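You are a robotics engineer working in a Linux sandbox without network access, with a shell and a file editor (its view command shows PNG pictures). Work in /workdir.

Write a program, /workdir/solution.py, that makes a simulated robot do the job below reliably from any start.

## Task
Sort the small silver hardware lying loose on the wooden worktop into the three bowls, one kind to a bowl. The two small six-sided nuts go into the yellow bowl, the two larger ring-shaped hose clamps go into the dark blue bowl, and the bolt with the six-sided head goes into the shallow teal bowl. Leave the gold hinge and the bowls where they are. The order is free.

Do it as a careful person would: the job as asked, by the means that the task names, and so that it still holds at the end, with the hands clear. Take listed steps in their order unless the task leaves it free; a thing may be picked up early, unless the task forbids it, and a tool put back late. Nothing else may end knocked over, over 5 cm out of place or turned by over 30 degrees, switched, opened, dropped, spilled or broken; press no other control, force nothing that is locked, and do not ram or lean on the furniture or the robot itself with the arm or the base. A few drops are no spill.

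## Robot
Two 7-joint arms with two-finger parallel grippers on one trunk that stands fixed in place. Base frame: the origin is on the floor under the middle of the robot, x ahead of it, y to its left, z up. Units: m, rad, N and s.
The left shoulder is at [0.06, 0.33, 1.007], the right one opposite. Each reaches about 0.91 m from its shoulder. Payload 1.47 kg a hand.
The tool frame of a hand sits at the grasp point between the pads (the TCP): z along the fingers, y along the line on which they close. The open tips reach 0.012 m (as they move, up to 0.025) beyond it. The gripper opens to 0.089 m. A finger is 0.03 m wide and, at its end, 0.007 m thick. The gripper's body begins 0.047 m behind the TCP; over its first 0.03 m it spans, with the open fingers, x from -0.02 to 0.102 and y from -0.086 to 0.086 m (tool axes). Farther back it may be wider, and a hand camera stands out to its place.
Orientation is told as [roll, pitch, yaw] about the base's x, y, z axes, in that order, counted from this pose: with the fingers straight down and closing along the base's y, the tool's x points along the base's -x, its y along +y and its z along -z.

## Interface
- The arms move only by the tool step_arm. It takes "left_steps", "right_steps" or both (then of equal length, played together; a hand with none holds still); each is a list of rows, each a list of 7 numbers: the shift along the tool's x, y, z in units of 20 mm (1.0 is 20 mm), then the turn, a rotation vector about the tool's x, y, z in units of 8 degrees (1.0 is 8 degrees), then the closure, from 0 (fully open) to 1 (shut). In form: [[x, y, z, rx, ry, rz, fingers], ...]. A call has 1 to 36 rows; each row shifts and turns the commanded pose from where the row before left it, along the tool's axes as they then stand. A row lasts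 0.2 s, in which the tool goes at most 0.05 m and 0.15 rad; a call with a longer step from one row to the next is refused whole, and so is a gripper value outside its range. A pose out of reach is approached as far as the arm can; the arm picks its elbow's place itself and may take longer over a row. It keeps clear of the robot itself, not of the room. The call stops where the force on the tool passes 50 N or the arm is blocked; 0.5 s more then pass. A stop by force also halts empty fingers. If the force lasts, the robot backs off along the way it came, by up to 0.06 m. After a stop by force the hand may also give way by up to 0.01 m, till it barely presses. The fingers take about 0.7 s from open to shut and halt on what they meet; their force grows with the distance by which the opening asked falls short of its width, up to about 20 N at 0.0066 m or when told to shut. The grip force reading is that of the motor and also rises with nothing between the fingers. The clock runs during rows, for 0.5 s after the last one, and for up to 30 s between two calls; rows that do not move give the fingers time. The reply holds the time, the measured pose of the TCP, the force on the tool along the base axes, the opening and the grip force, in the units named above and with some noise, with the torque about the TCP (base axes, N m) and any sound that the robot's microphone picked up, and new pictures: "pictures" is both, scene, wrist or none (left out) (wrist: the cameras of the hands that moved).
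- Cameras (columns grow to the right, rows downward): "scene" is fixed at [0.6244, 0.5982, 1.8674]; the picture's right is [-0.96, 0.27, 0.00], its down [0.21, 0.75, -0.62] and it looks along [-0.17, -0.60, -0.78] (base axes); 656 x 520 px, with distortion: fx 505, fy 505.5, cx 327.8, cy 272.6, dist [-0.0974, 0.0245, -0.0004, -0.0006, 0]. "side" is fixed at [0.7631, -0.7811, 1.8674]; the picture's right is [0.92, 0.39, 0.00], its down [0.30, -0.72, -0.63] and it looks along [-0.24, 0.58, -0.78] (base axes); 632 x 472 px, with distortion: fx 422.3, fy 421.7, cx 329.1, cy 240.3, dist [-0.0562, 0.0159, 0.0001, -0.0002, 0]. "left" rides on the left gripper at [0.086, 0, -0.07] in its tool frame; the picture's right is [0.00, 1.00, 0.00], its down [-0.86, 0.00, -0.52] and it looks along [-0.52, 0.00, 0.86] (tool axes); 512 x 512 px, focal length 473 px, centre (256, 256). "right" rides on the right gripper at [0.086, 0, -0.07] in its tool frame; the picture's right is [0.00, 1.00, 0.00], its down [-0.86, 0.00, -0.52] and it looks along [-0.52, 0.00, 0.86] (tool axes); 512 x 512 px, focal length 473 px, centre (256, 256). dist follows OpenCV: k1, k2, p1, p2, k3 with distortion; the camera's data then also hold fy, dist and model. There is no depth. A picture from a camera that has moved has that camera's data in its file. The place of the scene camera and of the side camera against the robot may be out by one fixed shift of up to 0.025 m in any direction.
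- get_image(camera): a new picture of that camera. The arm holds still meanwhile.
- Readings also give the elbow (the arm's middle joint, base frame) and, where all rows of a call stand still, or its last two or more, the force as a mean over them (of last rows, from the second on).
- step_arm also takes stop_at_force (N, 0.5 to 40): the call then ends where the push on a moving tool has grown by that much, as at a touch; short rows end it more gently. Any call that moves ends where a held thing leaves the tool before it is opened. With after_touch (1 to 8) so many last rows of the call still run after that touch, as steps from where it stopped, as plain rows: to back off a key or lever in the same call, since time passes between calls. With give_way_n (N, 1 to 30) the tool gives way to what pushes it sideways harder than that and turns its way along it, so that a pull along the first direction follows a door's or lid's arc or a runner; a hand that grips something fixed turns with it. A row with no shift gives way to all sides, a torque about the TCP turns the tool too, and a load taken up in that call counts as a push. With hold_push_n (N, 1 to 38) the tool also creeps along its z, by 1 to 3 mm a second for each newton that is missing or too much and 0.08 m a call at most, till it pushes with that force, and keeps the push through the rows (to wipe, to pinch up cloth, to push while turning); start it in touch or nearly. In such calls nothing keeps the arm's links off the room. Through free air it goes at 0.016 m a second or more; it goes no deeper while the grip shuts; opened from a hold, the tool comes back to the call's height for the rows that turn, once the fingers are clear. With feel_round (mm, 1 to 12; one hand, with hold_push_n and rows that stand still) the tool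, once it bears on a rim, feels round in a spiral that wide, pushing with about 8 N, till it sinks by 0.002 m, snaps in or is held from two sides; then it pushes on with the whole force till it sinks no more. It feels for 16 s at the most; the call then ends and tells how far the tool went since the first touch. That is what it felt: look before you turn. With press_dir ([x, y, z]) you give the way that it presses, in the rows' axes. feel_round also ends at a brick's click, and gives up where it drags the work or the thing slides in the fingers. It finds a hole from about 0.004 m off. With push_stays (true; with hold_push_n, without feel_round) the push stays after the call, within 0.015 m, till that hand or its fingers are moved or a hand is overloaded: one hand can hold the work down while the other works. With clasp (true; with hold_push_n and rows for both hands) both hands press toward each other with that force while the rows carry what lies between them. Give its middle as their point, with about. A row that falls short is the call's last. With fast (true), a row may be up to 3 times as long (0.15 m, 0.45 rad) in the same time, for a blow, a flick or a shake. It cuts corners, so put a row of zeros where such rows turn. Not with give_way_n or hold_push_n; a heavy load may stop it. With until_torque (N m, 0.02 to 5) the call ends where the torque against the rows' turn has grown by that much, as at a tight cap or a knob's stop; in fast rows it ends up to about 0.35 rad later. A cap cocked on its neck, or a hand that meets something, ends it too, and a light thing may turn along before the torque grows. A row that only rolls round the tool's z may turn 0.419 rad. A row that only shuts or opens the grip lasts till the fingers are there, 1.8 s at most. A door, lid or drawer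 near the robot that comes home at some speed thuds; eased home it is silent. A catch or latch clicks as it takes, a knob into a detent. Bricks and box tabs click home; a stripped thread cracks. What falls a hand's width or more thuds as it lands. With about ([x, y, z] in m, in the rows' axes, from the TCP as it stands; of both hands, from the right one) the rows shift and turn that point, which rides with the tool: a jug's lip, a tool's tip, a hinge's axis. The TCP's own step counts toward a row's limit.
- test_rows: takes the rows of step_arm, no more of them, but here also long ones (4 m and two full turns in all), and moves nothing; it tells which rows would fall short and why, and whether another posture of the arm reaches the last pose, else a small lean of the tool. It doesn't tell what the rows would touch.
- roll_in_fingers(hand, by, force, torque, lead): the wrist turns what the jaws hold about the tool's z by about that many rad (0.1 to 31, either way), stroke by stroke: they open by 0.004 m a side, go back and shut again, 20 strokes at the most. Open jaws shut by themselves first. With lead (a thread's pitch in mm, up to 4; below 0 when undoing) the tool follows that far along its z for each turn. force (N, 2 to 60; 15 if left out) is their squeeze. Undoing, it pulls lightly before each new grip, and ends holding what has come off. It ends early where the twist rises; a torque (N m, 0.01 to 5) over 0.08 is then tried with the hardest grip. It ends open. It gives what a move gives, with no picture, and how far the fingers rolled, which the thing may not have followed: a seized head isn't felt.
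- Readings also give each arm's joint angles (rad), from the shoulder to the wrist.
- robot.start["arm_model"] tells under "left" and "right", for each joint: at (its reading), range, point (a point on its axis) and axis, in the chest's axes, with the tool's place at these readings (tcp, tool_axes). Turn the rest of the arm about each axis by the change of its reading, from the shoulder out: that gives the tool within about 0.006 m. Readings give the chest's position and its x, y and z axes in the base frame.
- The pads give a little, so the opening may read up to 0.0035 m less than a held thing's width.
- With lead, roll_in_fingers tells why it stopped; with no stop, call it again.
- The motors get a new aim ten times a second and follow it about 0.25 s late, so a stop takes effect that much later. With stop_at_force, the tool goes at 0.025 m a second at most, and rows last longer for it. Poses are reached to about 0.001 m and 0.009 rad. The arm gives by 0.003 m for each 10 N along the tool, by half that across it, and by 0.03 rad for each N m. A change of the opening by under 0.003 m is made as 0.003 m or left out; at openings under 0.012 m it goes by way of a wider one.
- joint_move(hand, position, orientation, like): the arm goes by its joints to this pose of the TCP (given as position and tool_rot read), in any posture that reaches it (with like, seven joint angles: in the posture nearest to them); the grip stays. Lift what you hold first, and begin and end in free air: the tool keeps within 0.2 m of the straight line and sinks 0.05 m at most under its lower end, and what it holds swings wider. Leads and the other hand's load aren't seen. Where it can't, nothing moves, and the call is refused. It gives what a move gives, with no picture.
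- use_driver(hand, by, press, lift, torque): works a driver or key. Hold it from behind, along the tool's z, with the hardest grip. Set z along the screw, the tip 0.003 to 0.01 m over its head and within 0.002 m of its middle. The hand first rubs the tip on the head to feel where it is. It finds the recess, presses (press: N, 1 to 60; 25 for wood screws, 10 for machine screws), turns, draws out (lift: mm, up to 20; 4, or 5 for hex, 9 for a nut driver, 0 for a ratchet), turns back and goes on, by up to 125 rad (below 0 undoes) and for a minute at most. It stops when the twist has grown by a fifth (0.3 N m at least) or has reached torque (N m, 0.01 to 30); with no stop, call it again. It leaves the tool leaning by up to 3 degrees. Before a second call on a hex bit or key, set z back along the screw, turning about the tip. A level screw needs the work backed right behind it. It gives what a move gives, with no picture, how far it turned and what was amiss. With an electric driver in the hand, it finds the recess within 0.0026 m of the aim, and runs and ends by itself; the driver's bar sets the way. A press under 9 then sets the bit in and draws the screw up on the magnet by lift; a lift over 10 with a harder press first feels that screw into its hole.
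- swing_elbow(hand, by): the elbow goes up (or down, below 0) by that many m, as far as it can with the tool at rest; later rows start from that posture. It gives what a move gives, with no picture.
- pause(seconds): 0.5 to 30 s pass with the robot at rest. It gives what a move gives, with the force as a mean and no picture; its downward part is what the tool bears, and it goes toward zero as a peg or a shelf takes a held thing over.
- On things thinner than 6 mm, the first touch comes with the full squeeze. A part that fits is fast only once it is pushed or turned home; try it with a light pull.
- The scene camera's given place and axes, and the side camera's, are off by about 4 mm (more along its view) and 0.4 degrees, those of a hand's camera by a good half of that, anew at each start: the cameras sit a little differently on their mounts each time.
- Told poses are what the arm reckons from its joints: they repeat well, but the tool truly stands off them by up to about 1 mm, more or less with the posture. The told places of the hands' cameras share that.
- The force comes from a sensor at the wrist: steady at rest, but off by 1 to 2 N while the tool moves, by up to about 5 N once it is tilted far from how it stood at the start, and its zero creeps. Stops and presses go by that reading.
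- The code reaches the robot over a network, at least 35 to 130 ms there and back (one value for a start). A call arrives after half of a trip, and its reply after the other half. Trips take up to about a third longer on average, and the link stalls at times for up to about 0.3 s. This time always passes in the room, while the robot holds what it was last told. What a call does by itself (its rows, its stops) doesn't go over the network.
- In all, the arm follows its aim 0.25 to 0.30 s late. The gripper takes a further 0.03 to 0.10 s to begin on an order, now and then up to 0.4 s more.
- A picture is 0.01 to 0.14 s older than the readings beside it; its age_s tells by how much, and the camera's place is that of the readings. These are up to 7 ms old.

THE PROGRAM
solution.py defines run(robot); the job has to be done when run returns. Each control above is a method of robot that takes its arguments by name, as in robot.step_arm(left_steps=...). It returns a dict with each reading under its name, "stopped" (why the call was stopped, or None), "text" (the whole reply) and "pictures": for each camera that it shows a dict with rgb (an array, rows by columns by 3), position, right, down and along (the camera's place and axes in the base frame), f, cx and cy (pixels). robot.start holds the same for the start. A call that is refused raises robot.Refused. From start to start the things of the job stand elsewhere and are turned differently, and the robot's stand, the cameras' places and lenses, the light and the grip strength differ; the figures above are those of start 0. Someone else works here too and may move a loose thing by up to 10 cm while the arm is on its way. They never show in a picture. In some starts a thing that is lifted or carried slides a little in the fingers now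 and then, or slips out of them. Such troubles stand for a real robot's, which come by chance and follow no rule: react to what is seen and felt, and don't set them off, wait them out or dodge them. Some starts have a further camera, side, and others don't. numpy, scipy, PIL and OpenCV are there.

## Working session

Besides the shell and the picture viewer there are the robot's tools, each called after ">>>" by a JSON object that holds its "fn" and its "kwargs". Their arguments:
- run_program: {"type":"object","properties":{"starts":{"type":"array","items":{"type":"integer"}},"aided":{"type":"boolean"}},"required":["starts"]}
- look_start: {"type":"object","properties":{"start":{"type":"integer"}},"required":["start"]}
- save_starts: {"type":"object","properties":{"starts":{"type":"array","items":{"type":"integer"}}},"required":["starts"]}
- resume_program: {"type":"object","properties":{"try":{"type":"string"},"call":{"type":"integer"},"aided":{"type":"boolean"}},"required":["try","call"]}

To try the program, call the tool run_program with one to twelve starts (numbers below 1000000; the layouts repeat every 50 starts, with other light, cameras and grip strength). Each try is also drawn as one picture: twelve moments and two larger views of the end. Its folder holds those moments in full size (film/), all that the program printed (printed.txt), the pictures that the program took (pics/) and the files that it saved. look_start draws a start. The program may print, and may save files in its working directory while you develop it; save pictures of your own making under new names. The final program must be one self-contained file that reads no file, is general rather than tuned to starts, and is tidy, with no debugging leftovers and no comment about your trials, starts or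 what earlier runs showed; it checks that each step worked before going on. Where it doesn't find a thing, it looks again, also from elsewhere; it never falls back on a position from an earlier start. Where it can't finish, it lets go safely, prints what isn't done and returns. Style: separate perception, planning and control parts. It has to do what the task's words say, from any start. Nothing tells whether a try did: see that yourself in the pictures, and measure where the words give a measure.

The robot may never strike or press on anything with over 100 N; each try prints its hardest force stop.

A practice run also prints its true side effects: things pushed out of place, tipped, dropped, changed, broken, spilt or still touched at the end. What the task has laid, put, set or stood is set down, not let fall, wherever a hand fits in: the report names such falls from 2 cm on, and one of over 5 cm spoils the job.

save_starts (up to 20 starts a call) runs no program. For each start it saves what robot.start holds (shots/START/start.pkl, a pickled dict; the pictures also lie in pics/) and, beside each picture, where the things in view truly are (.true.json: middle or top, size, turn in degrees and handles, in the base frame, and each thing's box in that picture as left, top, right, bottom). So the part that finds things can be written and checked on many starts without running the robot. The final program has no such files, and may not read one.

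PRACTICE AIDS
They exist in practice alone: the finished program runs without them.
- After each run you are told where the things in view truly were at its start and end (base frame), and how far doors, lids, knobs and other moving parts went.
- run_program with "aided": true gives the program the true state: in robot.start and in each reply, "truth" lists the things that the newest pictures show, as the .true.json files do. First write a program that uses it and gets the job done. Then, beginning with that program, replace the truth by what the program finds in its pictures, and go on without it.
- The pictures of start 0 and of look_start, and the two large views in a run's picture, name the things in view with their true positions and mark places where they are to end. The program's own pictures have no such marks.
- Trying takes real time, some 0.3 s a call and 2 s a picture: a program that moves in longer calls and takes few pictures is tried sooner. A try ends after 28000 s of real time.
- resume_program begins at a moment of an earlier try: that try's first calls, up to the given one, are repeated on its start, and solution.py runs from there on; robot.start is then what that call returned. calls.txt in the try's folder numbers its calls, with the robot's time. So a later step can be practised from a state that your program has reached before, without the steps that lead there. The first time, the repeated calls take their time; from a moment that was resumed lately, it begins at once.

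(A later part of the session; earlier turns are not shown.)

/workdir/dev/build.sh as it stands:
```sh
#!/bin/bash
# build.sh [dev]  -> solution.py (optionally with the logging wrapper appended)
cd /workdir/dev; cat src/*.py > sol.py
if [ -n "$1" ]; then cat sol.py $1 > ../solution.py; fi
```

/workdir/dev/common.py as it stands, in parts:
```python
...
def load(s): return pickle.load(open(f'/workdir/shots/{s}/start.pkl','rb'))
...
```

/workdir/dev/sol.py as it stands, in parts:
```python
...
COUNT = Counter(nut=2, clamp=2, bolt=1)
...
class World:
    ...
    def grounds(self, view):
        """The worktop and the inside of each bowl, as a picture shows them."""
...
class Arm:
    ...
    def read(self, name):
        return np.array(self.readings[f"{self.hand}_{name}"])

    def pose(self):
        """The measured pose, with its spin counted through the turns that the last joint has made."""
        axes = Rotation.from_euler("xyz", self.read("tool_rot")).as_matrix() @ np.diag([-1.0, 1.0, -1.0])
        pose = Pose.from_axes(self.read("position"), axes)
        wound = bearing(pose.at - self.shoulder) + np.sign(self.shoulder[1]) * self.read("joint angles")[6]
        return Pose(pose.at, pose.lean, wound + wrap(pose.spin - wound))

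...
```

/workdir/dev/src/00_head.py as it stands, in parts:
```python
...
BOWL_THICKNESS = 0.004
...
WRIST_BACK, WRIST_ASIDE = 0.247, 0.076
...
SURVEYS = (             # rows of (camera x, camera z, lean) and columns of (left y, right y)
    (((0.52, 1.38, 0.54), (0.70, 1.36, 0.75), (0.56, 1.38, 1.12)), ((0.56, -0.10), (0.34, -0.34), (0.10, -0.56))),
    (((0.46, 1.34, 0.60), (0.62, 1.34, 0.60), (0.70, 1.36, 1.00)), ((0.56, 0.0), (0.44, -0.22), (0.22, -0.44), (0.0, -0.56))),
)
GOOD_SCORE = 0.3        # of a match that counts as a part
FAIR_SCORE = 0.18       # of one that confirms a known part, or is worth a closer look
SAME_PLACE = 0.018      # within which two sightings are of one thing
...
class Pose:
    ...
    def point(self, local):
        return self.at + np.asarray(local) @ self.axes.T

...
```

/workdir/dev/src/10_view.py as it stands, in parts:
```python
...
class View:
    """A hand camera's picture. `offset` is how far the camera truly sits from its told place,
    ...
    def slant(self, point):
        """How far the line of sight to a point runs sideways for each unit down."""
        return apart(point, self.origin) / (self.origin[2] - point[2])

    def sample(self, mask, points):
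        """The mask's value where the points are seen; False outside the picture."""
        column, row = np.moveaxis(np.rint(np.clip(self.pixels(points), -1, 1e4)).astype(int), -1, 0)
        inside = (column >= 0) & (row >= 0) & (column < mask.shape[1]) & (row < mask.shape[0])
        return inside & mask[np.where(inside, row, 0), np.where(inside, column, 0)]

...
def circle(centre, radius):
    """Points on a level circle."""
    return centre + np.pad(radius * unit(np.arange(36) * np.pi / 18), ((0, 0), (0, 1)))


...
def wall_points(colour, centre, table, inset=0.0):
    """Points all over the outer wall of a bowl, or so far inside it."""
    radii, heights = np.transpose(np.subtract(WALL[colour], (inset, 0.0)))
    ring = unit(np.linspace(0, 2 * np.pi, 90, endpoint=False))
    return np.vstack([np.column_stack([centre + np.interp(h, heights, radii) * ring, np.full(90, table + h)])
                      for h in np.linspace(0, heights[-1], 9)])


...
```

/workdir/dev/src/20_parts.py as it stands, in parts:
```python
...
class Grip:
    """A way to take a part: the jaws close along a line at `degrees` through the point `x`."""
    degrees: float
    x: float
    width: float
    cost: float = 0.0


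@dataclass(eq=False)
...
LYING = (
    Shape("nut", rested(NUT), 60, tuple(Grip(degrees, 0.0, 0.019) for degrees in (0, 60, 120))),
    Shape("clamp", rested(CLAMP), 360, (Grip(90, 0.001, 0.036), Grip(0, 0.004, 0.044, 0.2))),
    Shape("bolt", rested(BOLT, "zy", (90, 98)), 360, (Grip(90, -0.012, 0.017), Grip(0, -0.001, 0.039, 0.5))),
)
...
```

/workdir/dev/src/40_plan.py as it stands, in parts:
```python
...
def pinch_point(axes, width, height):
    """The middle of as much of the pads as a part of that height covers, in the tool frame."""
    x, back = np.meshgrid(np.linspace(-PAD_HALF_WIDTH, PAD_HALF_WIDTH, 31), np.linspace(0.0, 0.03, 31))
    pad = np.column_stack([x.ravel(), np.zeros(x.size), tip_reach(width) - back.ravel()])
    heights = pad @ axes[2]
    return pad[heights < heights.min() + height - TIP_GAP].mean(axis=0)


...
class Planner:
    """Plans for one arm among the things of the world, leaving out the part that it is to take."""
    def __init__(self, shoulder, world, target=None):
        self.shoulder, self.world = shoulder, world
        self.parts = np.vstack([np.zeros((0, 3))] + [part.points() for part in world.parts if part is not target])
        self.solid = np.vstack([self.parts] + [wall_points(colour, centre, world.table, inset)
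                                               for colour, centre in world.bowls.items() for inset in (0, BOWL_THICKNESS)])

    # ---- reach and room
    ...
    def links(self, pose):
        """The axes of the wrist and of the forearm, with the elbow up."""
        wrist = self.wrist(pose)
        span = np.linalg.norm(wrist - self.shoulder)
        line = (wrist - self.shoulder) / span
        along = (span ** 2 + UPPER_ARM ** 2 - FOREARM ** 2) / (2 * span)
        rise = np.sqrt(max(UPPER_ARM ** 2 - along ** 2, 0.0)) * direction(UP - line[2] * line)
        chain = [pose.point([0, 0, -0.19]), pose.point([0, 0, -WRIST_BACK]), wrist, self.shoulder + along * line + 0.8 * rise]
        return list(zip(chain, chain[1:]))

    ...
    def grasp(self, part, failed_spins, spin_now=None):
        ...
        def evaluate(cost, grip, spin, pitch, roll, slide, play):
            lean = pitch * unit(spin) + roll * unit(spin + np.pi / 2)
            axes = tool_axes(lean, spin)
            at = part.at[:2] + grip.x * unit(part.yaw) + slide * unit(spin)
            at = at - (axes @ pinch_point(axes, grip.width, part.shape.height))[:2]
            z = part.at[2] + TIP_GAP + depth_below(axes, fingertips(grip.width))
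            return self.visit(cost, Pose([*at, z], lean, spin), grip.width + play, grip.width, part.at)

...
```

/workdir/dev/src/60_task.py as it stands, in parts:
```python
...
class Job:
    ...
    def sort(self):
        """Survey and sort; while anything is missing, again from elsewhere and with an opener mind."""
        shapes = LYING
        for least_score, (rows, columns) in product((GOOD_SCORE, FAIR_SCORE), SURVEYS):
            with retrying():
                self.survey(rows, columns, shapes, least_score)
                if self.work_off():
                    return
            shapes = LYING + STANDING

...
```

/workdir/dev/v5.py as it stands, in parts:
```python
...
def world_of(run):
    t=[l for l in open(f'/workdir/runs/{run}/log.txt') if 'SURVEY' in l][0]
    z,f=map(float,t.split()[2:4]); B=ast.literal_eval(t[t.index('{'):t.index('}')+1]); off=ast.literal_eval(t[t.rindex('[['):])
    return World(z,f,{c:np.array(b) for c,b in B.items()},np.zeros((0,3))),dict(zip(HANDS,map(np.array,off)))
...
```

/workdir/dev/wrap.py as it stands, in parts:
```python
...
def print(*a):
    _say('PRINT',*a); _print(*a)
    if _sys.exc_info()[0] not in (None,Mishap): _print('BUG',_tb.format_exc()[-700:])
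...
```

```bash
cd /workdir; grep -l "missed the bolt" runs/*/log.txt; ls runs | tail -40; cat dev/lg.py dev/mis.py
```

```text
runs/011_start16/log.txt
runs/013_start56/log.txt
runs/013_start57/log.txt
runs/013_start59/log.txt
006_start0
006_start1
006_start2
006_start3
007_start0
007_start1
007_start2
007_start3
008_start0
009_start0
009_start2
010_start10
010_start3
010_start4
010_start5
010_start6
010_start7
010_start8
010_start9
011_start11
011_start12
011_start13
011_start14
011_start15
011_start16
011_start17
011_start18
011_start19
012_start50
012_start51
012_start52
012_start53
012_start54
012_start55
013_start50
013_start56
013_start57
013_start58
013_start59
013_start60
import sys,re
# lg.py run [first last] : short log
L=open(f'/workdir/runs/{sys.argv[1]}/log.txt').read().split('\n'); a,b=(int(sys.argv[2]),int(sys.argv[3])) if len(sys.argv)>3 else (0,9999); n=0; bw=None
full=len(sys.argv)>4
for l in L:
    m=re.match(r'(\d+) ',l)
    if m: n=int(m[1])
    if not a<=n<=b: continue
    if ' PIC ' in l:
        if 'survey' in l and n<40: continue
        print(l[:150] if not l.endswith('[]') else l[:-7]); continue
    if m and not full and not ('stopped' in l and 'TOUCH' not in l) and 'travel' not in l: continue
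    if m: l=re.sub(r' F \[.*?\]','',l); l=re.sub(r' ez \S+','',l)
    k=re.search(r" \{'yellow.*?\}",l)
    if k:
        if k[0]==bw: l=l.replace(k[0],'')
        bw=k[0]
    print(l.replace("'","").replace(', ',',')[:260])
import sys,re,subprocess
# mis.py run [before after]: log around mishaps
L=open(f'/workdir/runs/{sys.argv[1]}/log.txt').read().split('\n'); n=0; b,a=map(int,sys.argv[2:4]) if len(sys.argv)>2 else (14,0)
for l in L:
    m=re.match(r'(\d+) ',l)
    if m: n=int(m[1])
    if l.startswith('PRINT Mishap') and ('slipped' not in l or len(sys.argv)>4):
        subprocess.run(['python','lg.py',sys.argv[1],str(n-b),str(n+a),'full']); print('-----')
```

```bash
cd /workdir/dev; python - <<'E'
import re
p='src/20_parts.py'; s=open(p).read()
s=s.replace('''    """A way to take a part: the jaws close along a line at `degrees` through the point `x`."""
    degrees: float
    x: float
    width: float
    cost: float = 0.0
''','''    """A way to take a part: the jaws close along a line at `degrees` through the point `x`."""
    degrees: float
    x: float
    width: float
    cost: float = 0.0
    share: float = 1.0      # of the part's height that both jaws meet
''')
s=s.replace("Grip(0, -0.001, 0.039, 0.5))),","Grip(0, -0.001, 0.039, 0.5, 0.45))),")
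open(p,'w').write(s)
p='src/40_plan.py'; s=open(p).read()
s=s.replace("pinch_point(axes, grip.width, part.shape.height)","pinch_point(axes, grip.width, grip.share * part.shape.height)")
open(p,'w').write(s)
E
cp wrap.py len.py; cat >> len.py <<'E'
# only the bolt, only lengthwise, with lean
COUNT.clear(); COUNT['bolt']=1
LYING[2].grips=LYING[2].grips[1:]
_visit=Planner.visit
def _v(self,cost,pose,opening,width,spot):
    if abs(width-0.039)<1e-6 and np.linalg.norm(pose.lean)<0.5 and abs(spot[2]-self.world.table)<1e-3: return None
    return _visit(self,cost,pose,opening,width,spot)
Planner.visit=_v
E
./build.sh len.py; grep -n "missed the bolt" -B12 ../runs/011_start16/log.txt | grep GRASP
```

```text
140-   GRASP 2.1 {'at': [0.901, -0.1994, 0.9711], 'lean': [0.76, 0.01], 'spin': -0.18, 'op': 0.057, 'cost': 2.12}
```

>>> {"fn": "run_program", "kwargs": {"starts": [66,61,62,63], "aided": true}}

```text
start 66: the program ran to its end; ended at 100 s after 60 calls; force stops 0; side effects: none; picture: runs/014_start66/film.png
truly, at the start (base frame, m): hex nut middle [0.752, 0.484, 0.945], turned 5.0 degrees; dog bowl middle [0.63, 0.106, 0.975], turned 0.0 degrees; hex nut middle [0.535, -0.444, 0.945], turned 137.0 degrees; hose clamp middle [0.57, 0.248, 0.946], turned -99.0 degrees; dog bowl middle [0.592, -0.207, 0.975], turned 66.0 degrees; hose clamp middle [0.768, -0.398, 0.946], turned 170.0 degrees; hex bolt middle [0.907, -0.198, 0.949], turned 80.0 degrees; water pan middle [0.86, -0.004, 0.968], turned -90.0 degrees
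truly, at the end (base frame, m): hex nut middle [0.752, 0.484, 0.945], turned 5.0 degrees; dog bowl middle [0.63, 0.106, 0.975], turned 0.0 degrees; hex nut middle [0.535, -0.444, 0.945], turned 137.0 degrees; hose clamp middle [0.57, 0.248, 0.946], turned -99.0 degrees; dog bowl middle [0.592, -0.207, 0.975], turned 66.0 degrees; hose clamp middle [0.768, -0.398, 0.946], turned 170.0 degrees; hex bolt middle [0.864, 0.001, 0.953], turned 111.0 degrees; water pan middle [0.86, -0.004, 0.968], turned -90.0 degrees
Done: all parts lie in their bowls.

start 61: the program ran to its end; ended at 102 s after 61 calls; force stops 0; side effects: none; picture: runs/014_start61/film.png
truly, at the start (base frame, m): hex nut middle [0.488, 0.208, 0.945], turned 99.0 degrees; dog bowl middle [0.53, 0.06, 0.975], turned 0.0 degrees; hex nut middle [0.71, -0.213, 0.945], turned -58.0 degrees; hose clamp middle [0.549, 0.315, 0.946], turned 82.0 degrees; dog bowl middle [0.487, -0.168, 0.975], turned -86.0 degrees; hose clamp middle [0.766, -0.378, 0.946], turned 4.0 degrees; hex bolt middle [0.75, -0.306, 0.949], turned -85.0 degrees; water pan middle [0.76, -0.05, 0.968], turned -90.0 degrees
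truly, at the end (base frame, m): hex nut middle [0.488, 0.208, 0.945], turned 99.0 degrees; dog bowl middle [0.53, 0.06, 0.975], turned 0.0 degrees; hex nut middle [0.71, -0.213, 0.945], turned -58.0 degrees; hose clamp middle [0.549, 0.315, 0.946], turned 82.0 degrees; dog bowl middle [0.487, -0.168, 0.975], turned -86.0 degrees; hose clamp middle [0.766, -0.378, 0.946], turned 4.0 degrees; hex bolt middle [0.757, -0.056, 0.953], turned -67.0 degrees; water pan middle [0.76, -0.05, 0.968], turned -90.0 degrees
Done: all parts lie in their bowls.

start 62: the program ran to its end; ended at 106 s after 61 calls; force stops 0; side effects: none; picture: runs/014_start62/film.png
truly, at the start (base frame, m): hex nut middle [0.704, 0.433, 0.945], turned -133.0 degrees; dog bowl middle [0.504, 0.417, 0.975], turned 74.0 degrees; hex nut middle [0.579, -0.205, 0.945], turned 107.0 degrees; hose clamp middle [0.7, 0.319, 0.946], turned -58.0 degrees; dog bowl middle [0.465, -0.068, 0.975], turned -90.0 degrees; hose clamp middle [0.684, -0.192, 0.946], turned -59.0 degrees; hex bolt middle [0.809, -0.224, 0.949], turned 80.0 degrees; water pan middle [0.712, 0.028, 0.968], turned -86.0 degrees
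truly, at the end (base frame, m): hex nut middle [0.704, 0.433, 0.945], turned -133.0 degrees; dog bowl middle [0.504, 0.417, 0.975], turned 74.0 degrees; hex nut middle [0.579, -0.205, 0.945], turned 107.0 degrees; hose clamp middle [0.7, 0.319, 0.946], turned -58.0 degrees; dog bowl middle [0.465, -0.068, 0.975], turned -90.0 degrees; hose clamp middle [0.684, -0.192, 0.946], turned -59.0 degrees; hex bolt middle [0.703, 0.031, 0.953], turned 118.0 degrees; water pan middle [0.712, 0.028, 0.968], turned -86.0 degrees; line spool middle [0.71, -0.39, 0.951], turned -90.0 degrees
Done: all parts lie in their bowls.

start 63: the program ran to its end; ended at 116 s after 62 calls; force stops 0; side effects: none; picture: runs/014_start63/film.png
truly, at the start (base frame, m): hex nut middle [0.481, 0.564, 0.945], turned -94.0 degrees; dog bowl middle [0.53, 0.156, 0.975], turned 0.0 degrees; hex nut middle [0.76, -0.256, 0.945], turned 90.0 degrees; hose clamp middle [0.711, 0.346, 0.946], turned -38.0 degrees; dog bowl middle [0.464, -0.121, 0.975], turned -3.0 degrees; hose clamp middle [0.761, -0.17, 0.946], turned -60.0 degrees; hex bolt middle [0.865, -0.28, 0.949], turned -135.0 degrees; water pan middle [0.76, 0.046, 0.968], turned -90.0 degrees
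truly, at the end (base frame, m): hex nut middle [0.481, 0.564, 0.945], turned -94.0 degrees; dog bowl middle [0.53, 0.156, 0.975], turned 0.0 degrees; hex nut middle [0.76, -0.256, 0.945], turned 90.0 degrees; hose clamp middle [0.711, 0.346, 0.946], turned -38.0 degrees; dog bowl middle [0.464, -0.121, 0.975], turned -3.0 degrees; hose clamp middle [0.761, -0.17, 0.946], turned -60.0 degrees; hex bolt middle [0.767, 0.042, 0.953], turned -61.0 degrees; water pan middle [0.76, 0.046, 0.968], turned -90.0 degrees; line spool middle [0.71, -0.49, 0.951], turned -90.0 degrees
Done: all parts lie in their bowls.
```

```bash
cd /workdir/dev; grep -n "SURVEY\|CHOOSE\|PRINT\|DROP" ../runs/013_start57/log.txt | cut -c1-420 | sed "s/'//g; s/, /,/g" | tail -32
```

```text
127:PRINT Mishap: the clamp is not where it was.
128:   CHOOSE 16.4 (right,[(clamp1,[0.759,-0.3709],199,0.59,None)],blue)
151:   DROP clamp [ 0.7147 -0.2968  1.0655]
157:PRINT Mishap: the part slipped out of the right hand.
158:   CHOOSE 17.9 (right,[(clamp1,[0.7274,-0.2933],230,0.58,None)],blue)
180:   DROP clamp [ 0.6814 -0.2552  1.0648]
186:PRINT Mishap: the part slipped out of the right hand.
187:   CHOOSE 14.9 (right,[(nut0,[0.6287,-0.1048],156,0.94,blue)],yellow)
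204:   DROP nut [ 0.619  -0.0786  1.0655]
210:PRINT Mishap: the part slipped out of the right hand.
211:   CHOOSE 2.2 (left,[(nut3,[0.6583,0.0003],121,0.3,None)],yellow)
227:PRINT Mishap: the nut is not where it was.
228:   CHOOSE 1.8 (right,[(bolt2,[0.8342,-0.3944],18,0.52,None)],teal)
246:   DROP bolt [ 0.7978 -0.0835  1.0654]
252:PRINT Mishap: the part slipped out of the right hand.
253:   CHOOSE 2.8 (right,[(bolt2,[0.8379,-0.1404],88,0.45,None)],teal)
272:PRINT Mishap: the fingers missed the bolt.
273:   CHOOSE 3.5 (left,[(clamp1,[0.6326,0.3277],201,0.6,None)],blue)
310:   CHOOSE 1.5 (right,[(bolt2,[0.8466,-0.1268],85,0.53,None)],teal)
342:   CHOOSE 0.0 None
352:   CHOOSE 0.0 None
357:   SURVEY 15.1 0.9398 0.478 {yellow: [0.632,0.148],blue: [0.616,-0.166],teal: [0.86,0.038]} [(clamp1,[0.6381,-0.1939],48,0.79,blue),(nut3,[0.6764,0.1431],72,0.58,yellow),(bolt2,[0.8352,0.0388],43,0.57,teal),(nut3,[0.6585,0.003],120,0.41,None)] [[0.0014,-0.003,0.0027],[-0.0028,0.0016,0.0045]]
358:   CHOOSE 1.0 (left,[(nut3,[0.6585,0.003],120,0.41,None)],yellow)
389:   CHOOSE 0.0 None
400:   CHOOSE 0.0 None
405:   SURVEY 14.3 0.9401 0.482 {yellow: [0.632,0.15],blue: [0.615,-0.166],teal: [0.861,0.039]} [(clamp1,[0.6373,-0.1923],50,0.77,blue),(nut3,[0.6017,0.158],163,0.62,yellow),(bolt2,[0.8347,0.0394],45,0.53,teal),(nut3,[0.6756,0.1467],70,0.38,yellow),(bolt2,[0.9936,0.1958],82,0.2,None)] [[0.0016,-0.003,0.003],[-0.0028,0.0016,0.0045]]
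406:   CHOOSE 0.0 None
417:   CHOOSE 0.0 None
421:   SURVEY 18.3 0.9397 0.478 {yellow: [0.632,0.148],blue: [0.616,-0.166],teal: [0.86,0.038]} [(clamp1,[0.6377,-0.1945],48,0.85,blue),(bolt2,[0.835,0.0393],44,0.59,teal),(nut3,[0.6019,0.159],159,0.44,yellow),(nut3,[0.6765,0.1434],72,0.43,yellow)] [[0.0014,-0.003,0.003],[-0.0028,0.0016,0.0045]]
422:   CHOOSE 0.0 None
433:   CHOOSE 0.0 None
435:PRINT Not done: 1 of 2 clamp(s) not seen in the blue bowl.
```

```bash
cd /workdir/dev; cat v8.py; cat t11.py; grep -n "PIC" ../runs/013_start57/log.txt | sed -n '18,26p' | cut -c1-400
```

```text
from v5 import *
ims=[]
for a in sys.argv[1:]:
    run,n=a.split(':'); W,off=world_of(run)
    e=[e for e in pickle.load(open(f'/workdir/runs/{run}/log.pkl','rb')) if e['n']==int(n)][0]
    v=View(e['pic'],off[e['cam']],e['state'][e['cam']+'_width']); im=v.rgb.copy(); o=im//3
    o[wood_mask(v,1.0)]=(0,160,0); o[colour_mask(v,'yellow'),0]=255; o[colour_mask(v,'blue'),2]=255
    cv2.putText(im,a[4:],(5,25),0,.8,(255,255,255),2)
    for g in W.grounds(v):
        for h in hints(v,g):
            q=identify(v,h,g,SHAPES); px=tuple(map(int,v.pixels(h)))
            if q.score>.1 : cv2.circle(im,px,4,(255,0,0),-1); cv2.putText(im,'%s%d %.2f'%(q.kind[0],SHAPES.index(q.shape),q.score),px,0,.6,(255,255,255),2)
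    ims+=[im,o]
sheet(ims,4 if len(ims)<=8 else 6,'a.png',.8 if len(ims)<=8 else .55)
from common import *
from sol import *
import sys,time
for run in sys.argv[1:]:
    L=[e for e in pickle.load(open(f'/workdir/runs/{run}/log.pkl','rb')) if e['n']>=0 and 'survey' in e['tag']]
    for S in [L[:18],L[18:42]]:
        if not S: continue
        off={h:camera_offset([e['pic'] for e in S if e['cam']==h],.0888) for h in HANDS}; t=time.time()
        W=World.from_survey([View(e['pic'],off[e['cam']],.0888) for e in S],LYING+STANDING,FAIR_SCORE)
        print(run,round(time.time()-t),[(p.kind+str((LYING+STANDING).index(p.shape)),p.at[:2].round(2).tolist(),round(float(p.score),2),p.bowl) for p in W.parts],W.missing())
106:94 line_up/sight PIC [('hinge', [0.89, 0.298, 0.945], -60.0, 0)]
109:96 look_at PIC []
114:98 line_up/sight PIC []
118:101 line_up/sight PIC []
122:104 line_up/sight PIC []
125:106 look_at PIC []
131:109 line_up/sight PIC []
135:112 line_up/sight PIC []
139:115 line_up/sight PIC []
```

```bash
cd /workdir/dev; python - <<'E'
from v5 import *
run='013_start57'
L=[e for e in pickle.load(open(f'/workdir/runs/{run}/log.pkl','rb')) if e['n']>=0 and 'survey' in e['tag']]
W,off=world_of(run)
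P=np.array([0.715,-0.229,0.946]); ns=[]
for e in L[18:]:
    v=View(e['pic'],off[e['cam']],.0888)
    g=W.grounds(v)[0]
    vis=v.sample(g.mask,circle(P,0.019)).mean()
    if vis>0.3: print(e['n'],e['cam'],v.origin.round(2),round(vis,2),round(v.slant(P),2),[t for t in e['truth'] if 'clamp' in t['name']][:2] if not ns else ''); ns.append(e['n'])
print(ns)
E
```

```text
275 right [ 0.62 -0.44  1.34] 0.5 0.59 [{'name': 'hose clamp', 'centre': [0.64, -0.188, 0.95], 'size': [0.044, 0.035, 0.012], 'yaw': 48.0, 'tilt': 0, 'foot_top_z': [0.944, 0.956]}, {'name': 'hose clamp', 'centre': [0.715, -0.229, 0.946], 'size': [0.044, 0.035, 0.012], 'yaw': -89.0, 'tilt': 0, 'foot_top_z': [0.94, 0.952]}]
278 right [ 0.62 -0.22  1.34] 0.56 0.25 
287 right [ 0.7  -0.22  1.35] 0.81 0.05 
330 right [ 0.52 -0.34  1.37] 0.58 0.53 
339 right [ 0.7  -0.34  1.35] 1.0 0.28 
342 right [ 0.7  -0.1   1.35] 0.58 0.32 
348 right [ 0.56 -0.34  1.38] 0.67 0.44 
381 right [ 0.62 -0.44  1.33] 0.53 0.6 
384 right [ 0.62 -0.22  1.33] 0.56 0.25 
393 right [ 0.7  -0.22  1.35] 0.81 0.04 
[275, 278, 287, 330, 339, 342, 348, 381, 384, 393]
```

```bash
cd /workdir/dev; cat v5.py | head -30; python v8.py 013_start57:339 013_start57:287 013_start57:348 013_start57:393
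```

```text
from common import *
from sol import *
import sys,re,ast
SHAPES=LYING+STANDING
def world_of(run):
    t=[l for l in open(f'/workdir/runs/{run}/log.txt') if 'SURVEY' in l][0]
    z,f=map(float,t.split()[2:4]); B=ast.literal_eval(t[t.index('{'):t.index('}')+1]); off=ast.literal_eval(t[t.rindex('[['):])
    return World(z,f,{c:np.array(b) for c,b in B.items()},np.zeros((0,3))),dict(zip(HANDS,map(np.array,off)))
if __name__=='__main__':
  ims=[]
  for a in sys.argv[1:]:
    run,n=a.split(':'); W,off=world_of(run)
    e=[e for e in pickle.load(open(f'/workdir/runs/{run}/log.pkl','rb')) if e['n']==int(n)][0]
    v=View(e['pic'],off[e['cam']],e['state'][e['cam']+'_width']); W.update(v); G=W.grounds(v); im=v.rgb.copy(); F=[]
    for b,g in G.items():
        for p in blobs(v,W.level(b),g):
            cv2.circle(im,tuple(map(int,p)),4,(255,0,0),-1)
            c=v.on_plane(p,W.level(b)+PLANE); turn=bearing(c-v.origin); sl=apart(c,v.origin)/(v.origin[2]-c[2]); seen=features(v,c,turn,g)
            print(a,b,p.round(),c.round(3),[round(float(match(seen,s,sl)[0]),2) for s in SHAPES],'wood',round(v.share(wood_mask(v,1.),g,circle(c,.04)),2))
            F.append(np.dstack([np.clip(seen[...,0],0,1),np.hypot(seen[...,1],seen[...,2]),seen[...,3]]))
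    f=np.zeros((512,512,3),np.uint8)
    for i,x in enumerate(F[:4]): f[i//2*256:i//2*256+256,i%2*256:i%2*256+256]=cv2.resize((x*255).astype(np.uint8),(256,256))
    ims+=[im,f]
  sheet(ims,4,'a.png',.8)
```

View /workdir/dev/a.png

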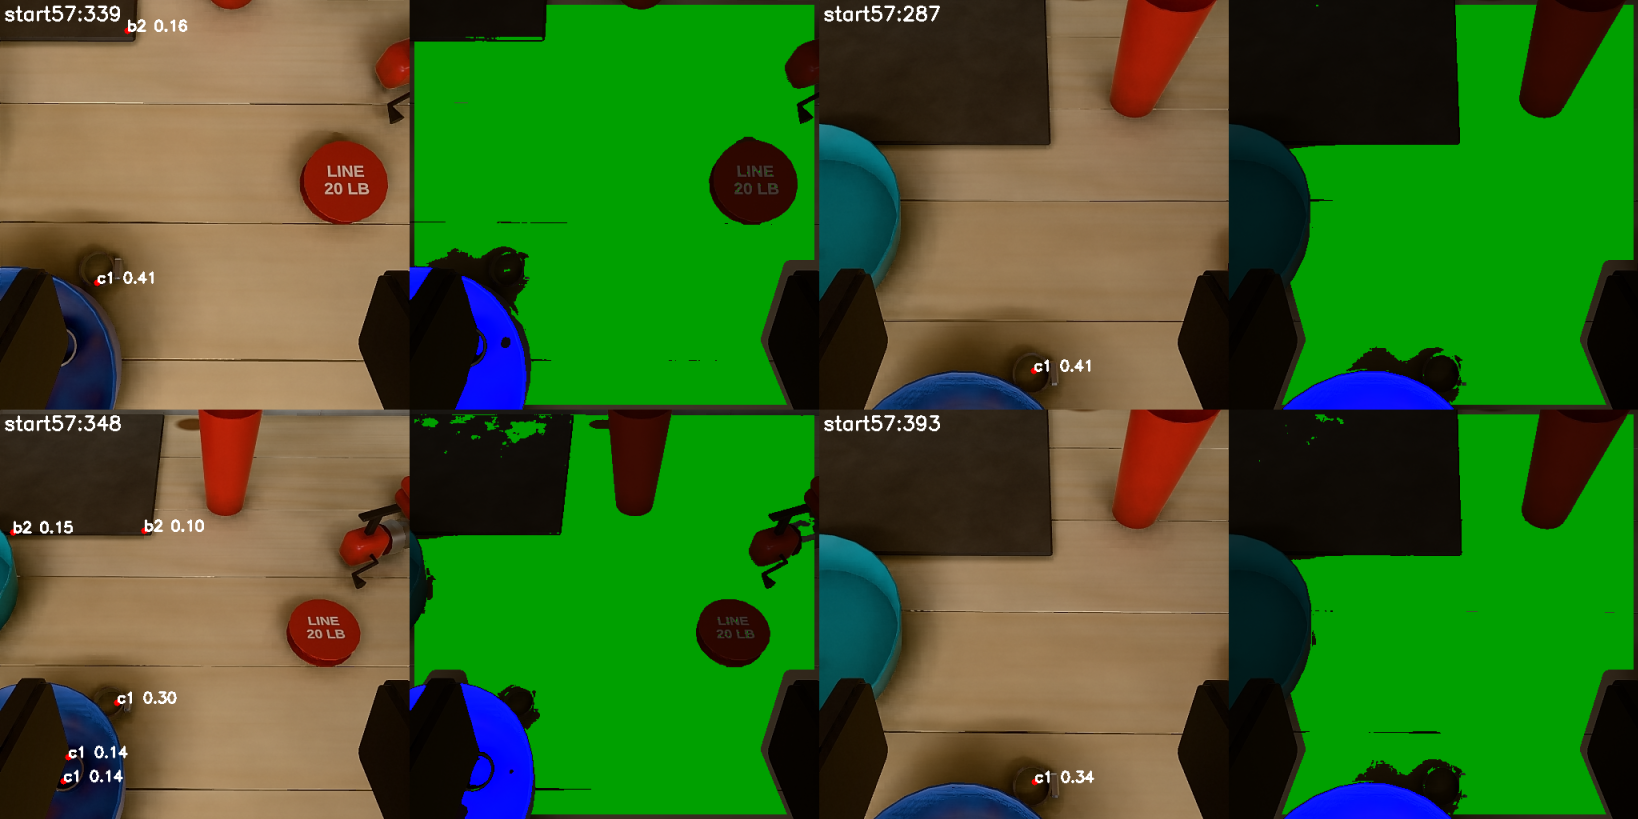

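```bash
cd /workdir/dev; python t11.py 013_start57 013_start60 | cut -c1-600
```

```text
013_start57 10 [('nut0', [0.71, -0.48], 0.83, None), ('nut0', [0.66, 0.43], 0.8, None), ('clamp1', [0.76, -0.37], 0.63, None), ('clamp1', [0.6, 0.36], 0.54, None), ('bolt2', [0.84, -0.39], 0.52, None)] Counter({'nut': 2, 'clamp': 2, 'bolt': 1})
013_start57 11 [('clamp1', [0.64, -0.19], 0.79, 'blue'), ('nut3', [0.68, 0.14], 0.58, 'yellow'), ('bolt2', [0.84, 0.04], 0.57, 'teal'), ('clamp1', [0.72, -0.23], 0.43, None), ('nut3', [0.66, 0.0], 0.4, None)] Counter({'nut': 1, 'clamp': 1})
013_start60 8 [('nut0', [0.68, 0.33], 0.76, None), ('nut0', [0.58, -0.32], 0.68, None), ('clamp1', [0.76, -0.36], 0.68, None), ('bolt2', [0.77, -0.22], 0.67, None), ('clamp1', [0.68, 0.19], 0.62, None), ('bolt2', [0.41, 0.64], 0.18, None)] Counter({'nut': 2, 'clamp': 2, 'bolt': 1})
013_start60 11 [('nut0', [0.51, 0.08], 0.74, 'yellow'), ('bolt2', [0.82, -0.03], 0.69, 'teal'), ('clamp1', [0.76, -0.36], 0.67, None), ('clamp1', [0.68, 0.19], 0.62, None), ('nut0', [0.57, 0.09], 0.34, 'yellow')] Counter({'clamp': 2})
```

```bash
cd /workdir/dev; python -m pyflakes sol.py 2>&1 | head; python -m pycodestyle --version 2>&1 | head -1; awk 'length>120{print FILENAME":"FNR": "length}' src/*.py; python - <<'E'
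import ast,re,collections
s=open('sol.py').read(); t=ast.parse(s)
words=collections.Counter(re.findall(r'[A-Za-z_]\w*',s))
names=set()
for n in ast.walk(t):
    if isinstance(n,(ast.FunctionDef,ast.ClassDef)): names.add(n.name)
    elif isinstance(n,ast.Name) and isinstance(n.ctx,ast.Store): names.add(n.id)
    elif isinstance(n,ast.alias): names.add(n.asname or n.name)
    elif isinstance(n,ast.arg): names.add(n.arg)
print([n for n in names if words[n]<2])
# unused locals / args
for f in ast.walk(t):
    if isinstance(f,ast.FunctionDef):
        st={n.id for n in ast.walk(f) if isinstance(n,ast.Name) and isinstance(n.ctx,ast.Store)}|{a.arg for a in f.args.args}
        ld={n.id for n in ast.walk(f) if isinstance(n,ast.Name) and isinstance(n.ctx,ast.Load)}
        u=st-ld-{'_','self'}
        if u: print(f.name,u)
E
```

```text
python3.13: No module named pyflakes
python3.13: No module named pycodestyle
src/00_head.py:60: 126
src/40_plan.py:58: 123
src/40_plan.py:86: 126
['__post_init__', 'run']
```

```bash
cd /workdir/dev; python - <<'E'
def sub(p,a,b):
    s=open(p).read(); assert s.count(a)==1,(p,a); open(p,'w').write(s.replace(a,b))
sub('src/00_head.py','''    (((0.52, 1.38, 0.54), (0.70, 1.36, 0.75), (0.56, 1.38, 1.12)), ((0.56, -0.10), (0.34, -0.34), (0.10, -0.56))),
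    (((0.46, 1.34, 0.60), (0.62, 1.34, 0.60), (0.70, 1.36, 1.00)), ((0.56, 0.0), (0.44, -0.22), (0.22, -0.44), (0.0, -0.56))),
''','''    (((0.52, 1.38, 0.54), (0.70, 1.36, 0.75), (0.56, 1.38, 1.12)),
     ((0.56, -0.10), (0.34, -0.34), (0.10, -0.56))),
    (((0.46, 1.34, 0.60), (0.62, 1.34, 0.60), (0.70, 1.36, 1.00)),
     ((0.56, 0.0), (0.44, -0.22), (0.22, -0.44), (0.0, -0.56))),
''')
sub('src/40_plan.py','''        self.solid = np.vstack([self.parts] + [wall_points(colour, centre, world.table, inset)
                                               for colour, centre in world.bowls.items() for inset in (0, BOWL_THICKNESS)])
''','''        walls = [wall_points(colour, centre, world.table, inset)
                 for colour, centre in world.bowls.items() for inset in (0, BOWL_THICKNESS)]
        self.solid = np.vstack([self.parts, *walls])
''')
sub('src/40_plan.py','''        chain = [pose.point([0, 0, -0.19]), pose.point([0, 0, -WRIST_BACK]), wrist, self.shoulder + along * line + 0.8 * rise]
''','''        elbow = self.shoulder + along * line + 0.8 * rise
        chain = [pose.point([0, 0, -0.19]), pose.point([0, 0, -WRIST_BACK]), wrist, elbow]
''')
sub('src/60_task.py','''"""Survey and sort; while anything is missing, again from elsewhere and with an opener mind."""''','''"""Survey and sort. While anything is missing, look again from elsewhere, then at weaker matches too."""''')
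E
./build.sh wrap.py; awk 'length>120{print FILENAME":"FNR": "length}' src/*.py; python -c "import sol"
```

```text
(no output)
```

>>> {"fn": "run_program", "kwargs": {"starts": [64,65,67,68,69,100,101,102], "aided": true}}

```text
start 64: the program ran to its end; ended at 306 s after 160 calls; force stops 0; side effects: none; picture: runs/015_start64/film.png
truly, at the start (base frame, m): hex nut middle [0.666, 0.56, 0.945], turned 115.0 degrees; dog bowl middle [0.508, 0.202, 0.975], turned -5.0 degrees; hex nut middle [0.664, -0.351, 0.945], turned -141.0 degrees; hose clamp middle [0.504, 0.505, 0.946], turned -7.0 degrees; dog bowl middle [0.467, -0.089, 0.975], turned 1.0 degrees; hose clamp middle [0.471, -0.33, 0.946], turned 10.0 degrees; hex bolt middle [0.717, -0.385, 0.949], turned -136.0 degrees; water pan middle [0.76, 0.066, 0.968], turned -90.0 degrees
truly, at the end (base frame, m): hex nut middle [0.478, 0.212, 0.949], turned 74.0 degrees; dog bowl middle [0.508, 0.202, 0.975], turned -5.0 degrees; hex nut middle [0.536, 0.227, 0.949], turned -101.0 degrees; hose clamp middle [0.488, -0.11, 0.95], turned -46.0 degrees; dog bowl middle [0.467, -0.089, 0.975], turned 1.0 degrees; hose clamp middle [0.436, -0.08, 0.95], turned -18.0 degrees; hex bolt middle [0.764, 0.055, 0.953], turned -154.0 degrees; water pan middle [0.76, 0.066, 0.968], turned -90.0 degrees; line spool middle [0.71, -0.49, 0.951], turned -90.0 degrees
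Mishap: the part slipped out of the right hand.
Done: all parts lie in their bowls.

start 65: the program ran to its end; ended at 288 s after 146 calls; force stops 0; side effects: none; picture: runs/015_start65/film.png
truly, at the start (base frame, m): hex nut middle [0.547, 0.459, 0.945], turned 123.0 degrees; dog bowl middle [0.53, 0.246, 0.975], turned 0.0 degrees; hex nut middle [0.545, -0.322, 0.945], turned -2.0 degrees; hose clamp middle [0.751, 0.556, 0.946], turned -128.0 degrees; dog bowl middle [0.487, -0.159, 0.975], turned -151.0 degrees; hose clamp middle [0.698, -0.106, 0.946], turned -5.0 degrees; hex bolt middle [0.922, -0.23, 0.949], turned -72.0 degrees; water pan middle [0.76, 0.136, 0.968], turned -90.0 degrees
truly, at the end (base frame, m): hex nut middle [0.562, 0.238, 0.949], turned 80.0 degrees; dog bowl middle [0.53, 0.246, 0.975], turned 0.0 degrees; hex nut middle [0.513, 0.23, 0.949], turned 81.0 degrees; hose clamp middle [0.51, -0.182, 0.95], turned 132.0 degrees; dog bowl middle [0.487, -0.159, 0.975], turned -151.0 degrees; hose clamp middle [0.499, -0.115, 0.95], turned 78.0 degrees; hex bolt middle [0.767, 0.134, 0.953], turned -55.0 degrees; water pan middle [0.76, 0.136, 0.968], turned -90.0 degrees; line spool middle [0.71, -0.49, 0.951], turned -90.0 degrees
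Done: all parts lie in their bowls.

start 67: the program ran to its end; ended at 322 s after 150 calls; force stops 0; side effects: none; picture: runs/015_start67/film.png
truly, at the start (base frame, m): hex nut middle [0.717, 0.273, 0.945], turned -58.0 degrees; dog bowl middle [0.576, 0.18, 0.975], turned 0.0 degrees; hex nut middle [0.555, -0.404, 0.945], turned -90.0 degrees; hose clamp middle [0.557, 0.349, 0.946], turned -158.0 degrees; dog bowl middle [0.576, -0.04, 0.975], turned -90.0 degrees; hose clamp middle [0.926, -0.287, 0.946], turned 4.0 degrees; hex bolt middle [0.802, -0.119, 0.949], turned 18.0 degrees; water pan middle [0.806, 0.07, 0.968], turned -90.0 degrees
truly, at the end (base frame, m): hex nut middle [0.545, 0.188, 0.949], turned -106.0 degrees; dog bowl middle [0.576, 0.18, 0.975], turned 0.0 degrees; hex nut middle [0.598, 0.203, 0.949], turned -45.0 degrees; hose clamp middle [0.56, -0.026, 0.95], turned -125.0 degrees; dog bowl middle [0.576, -0.04, 0.975], turned -90.0 degrees; hose clamp middle [0.619, -0.052, 0.95], turned -25.0 degrees; hex bolt middle [0.82, 0.079, 0.953], turned 33.0 degrees; water pan middle [0.806, 0.07, 0.968], turned -90.0 degrees
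Done: all parts lie in their bowls.

start 68: the program ran to its end; ended at 275 s after 146 calls; force stops 0; side effects: none; picture: runs/015_start68/film.png
truly, at the start (base frame, m): hex nut middle [0.499, 0.22, 0.945], turned 49.0 degrees; dog bowl middle [0.481, 0.08, 0.975], turned 0.0 degrees; hex nut middle [0.501, -0.449, 0.945], turned -174.0 degrees; hose clamp middle [0.486, 0.333, 0.946], turned 96.0 degrees; dog bowl middle [0.481, -0.14, 0.975], turned -90.0 degrees; hose clamp middle [0.587, -0.373, 0.946], turned -168.0 degrees; hex bolt middle [0.637, -0.487, 0.949], turned 104.0 degrees; water pan middle [0.711, -0.03, 0.968], turned -90.0 degrees
truly, at the end (base frame, m): hex nut middle [0.505, 0.104, 0.949], turned 15.0 degrees; dog bowl middle [0.481, 0.08, 0.975], turned 0.0 degrees; hex nut middle [0.458, 0.058, 0.949], turned -106.0 degrees; hose clamp middle [0.506, -0.114, 0.95], turned 48.0 degrees; dog bowl middle [0.481, -0.14, 0.975], turned -90.0 degrees; hose clamp middle [0.456, -0.163, 0.95], turned -133.0 degrees; hex bolt middle [0.704, -0.032, 0.953], turned -155.0 degrees; water pan middle [0.711, -0.03, 0.968], turned -90.0 degrees
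Done: all parts lie in their bowls.

start 69: the program ran to its end; ended at 280 s after 147 calls; force stops 0; side effects: none; picture: runs/015_start69/film.png
truly, at the start (base frame, m): hex nut middle [0.459, 0.436, 0.945], turned -129.0 degrees; dog bowl middle [0.53, 0.238, 0.975], turned 0.0 degrees; hex nut middle [0.506, -0.224, 0.945], turned 37.0 degrees; hose clamp middle [0.742, 0.315, 0.946], turned 179.0 degrees; dog bowl middle [0.514, -0.006, 0.975], turned 6.0 degrees; hose clamp middle [0.695, -0.363, 0.946], turned 84.0 degrees; hex bolt middle [0.589, -0.148, 0.949], turned -166.0 degrees; water pan middle [0.76, 0.128, 0.968], turned -90.0 degrees
truly, at the end (base frame, m): hex nut middle [0.562, 0.23, 0.949], turned -161.0 degrees; dog bowl middle [0.53, 0.238, 0.975], turned 0.0 degrees; hex nut middle [0.502, 0.246, 0.949], turned 79.0 degrees; hose clamp middle [0.545, -0.014, 0.95], turned 168.0 degrees; dog bowl middle [0.514, -0.006, 0.975], turned 6.0 degrees; hose clamp middle [0.479, -0.015, 0.95], turned -166.0 degrees; hex bolt middle [0.755, 0.125, 0.953], turned -105.0 degrees; water pan middle [0.76, 0.128, 0.968], turned -90.0 degrees; line spool middle [0.71, -0.59, 0.951], turned -90.0 degrees
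Done: all parts lie in their bowls.

start 100: the program ran to its end; ended at 286 s after 154 calls; force stops 0; side effects: none; picture: runs/015_start100/film.png
truly, at the start (base frame, m): hex nut middle [0.495, 0.334, 0.945], turned -128.0 degrees; dog bowl middle [0.479, 0.041, 0.975], turned 158.0 degrees; hex nut middle [0.544, -0.592, 0.945], turned 81.0 degrees; hose clamp middle [0.556, 0.256, 0.946], turned -18.0 degrees; dog bowl middle [0.53, -0.202, 0.975], turned -90.0 degrees; hose clamp middle [0.558, -0.505, 0.946], turned 87.0 degrees; hex bolt middle [0.652, -0.347, 0.949], turned 129.0 degrees; water pan middle [0.76, -0.092, 0.968], turned -90.0 degrees
truly, at the end (base frame, m): hex nut middle [0.446, 0.049, 0.949], turned -163.0 degrees; dog bowl middle [0.479, 0.041, 0.975], turned 158.0 degrees; hex nut middle [0.503, 0.065, 0.949], turned 132.0 degrees; hose clamp middle [0.517, -0.246, 0.95], turned -103.0 degrees; dog bowl middle [0.53, -0.202, 0.975], turned -90.0 degrees; hose clamp middle [0.56, -0.194, 0.95], turned -165.0 degrees; hex bolt middle [0.756, -0.093, 0.953], turned -170.0 degrees; water pan middle [0.76, -0.092, 0.968], turned -90.0 degrees
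Done: all parts lie in their bowls.

start 101: the program ran to its end; ended at 294 s after 153 calls; force stops 0; side effects: none; picture: runs/015_start101/film.png
truly, at the start (base frame, m): hex nut middle [0.625, 0.264, 0.945], turned 41.0 degrees; dog bowl middle [0.53, 0.108, 0.975], turned 0.0 degrees; hex nut middle [0.562, -0.505, 0.945], turned -100.0 degrees; hose clamp middle [0.673, 0.168, 0.946], turned -135.0 degrees; dog bowl middle [0.501, -0.137, 0.975], turned -8.0 degrees; hose clamp middle [0.759, -0.359, 0.946], turned -28.0 degrees; hex bolt middle [0.575, -0.31, 0.949], turned 66.0 degrees; water pan middle [0.76, -0.002, 0.968], turned -90.0 degrees
truly, at the end (base frame, m): hex nut middle [0.501, 0.116, 0.949], turned 4.0 degrees; dog bowl middle [0.53, 0.108, 0.975], turned 0.0 degrees; hex nut middle [0.555, 0.128, 0.949], turned -47.0 degrees; hose clamp middle [0.492, -0.17, 0.95], turned 80.0 degrees; dog bowl middle [0.501, -0.137, 0.975], turned -8.0 degrees; hose clamp middle [0.527, -0.112, 0.95], turned 46.0 degrees; hex bolt middle [0.766, -0.001, 0.953], turned 26.0 degrees; water pan middle [0.76, -0.002, 0.968], turned -90.0 degrees
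Done: all parts lie in their bowls.

start 102: the program ran to its end; ended at 282 s after 145 calls; force stops 0; side effects: none; picture: runs/015_start102/film.png
truly, at the start (base frame, m): hex nut middle [0.533, 0.189, 0.945], turned -168.0 degrees; dog bowl middle [0.53, 0.042, 0.975], turned 0.0 degrees; hex nut middle [0.601, -0.524, 0.945], turned 108.0 degrees; hose clamp middle [0.649, 0.362, 0.946], turned 36.0 degrees; dog bowl middle [0.487, -0.207, 0.975], turned 60.0 degrees; hose clamp middle [0.69, -0.307, 0.946], turned -108.0 degrees; hex bolt middle [0.766, -0.481, 0.949], turned 150.0 degrees; water pan middle [0.76, -0.068, 0.968], turned -90.0 degrees; butt hinge middle [0.79, 0.192, 0.945], turned -60.0 degrees
truly, at the end (base frame, m): hex nut middle [0.507, 0.021, 0.949], turned 129.0 degrees; dog bowl middle [0.53, 0.042, 0.975], turned 0.0 degrees; hex nut middle [0.553, 0.065, 0.949], turned -171.0 degrees; hose clamp middle [0.478, -0.242, 0.95], turned -105.0 degrees; dog bowl middle [0.487, -0.207, 0.975], turned 60.0 degrees; hose clamp middle [0.519, -0.199, 0.95], turned -163.0 degrees; hex bolt middle [0.755, -0.068, 0.953], turned -160.0 degrees; water pan middle [0.76, -0.068, 0.968], turned -90.0 degrees
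Done: all parts lie in their bowls.
```

```bash
cd /workdir/dev; ./build.sh drop.py; df -h /workdir | tail -1
```

```text
/dev/vda        252G  7.4G   74G  10% /
```

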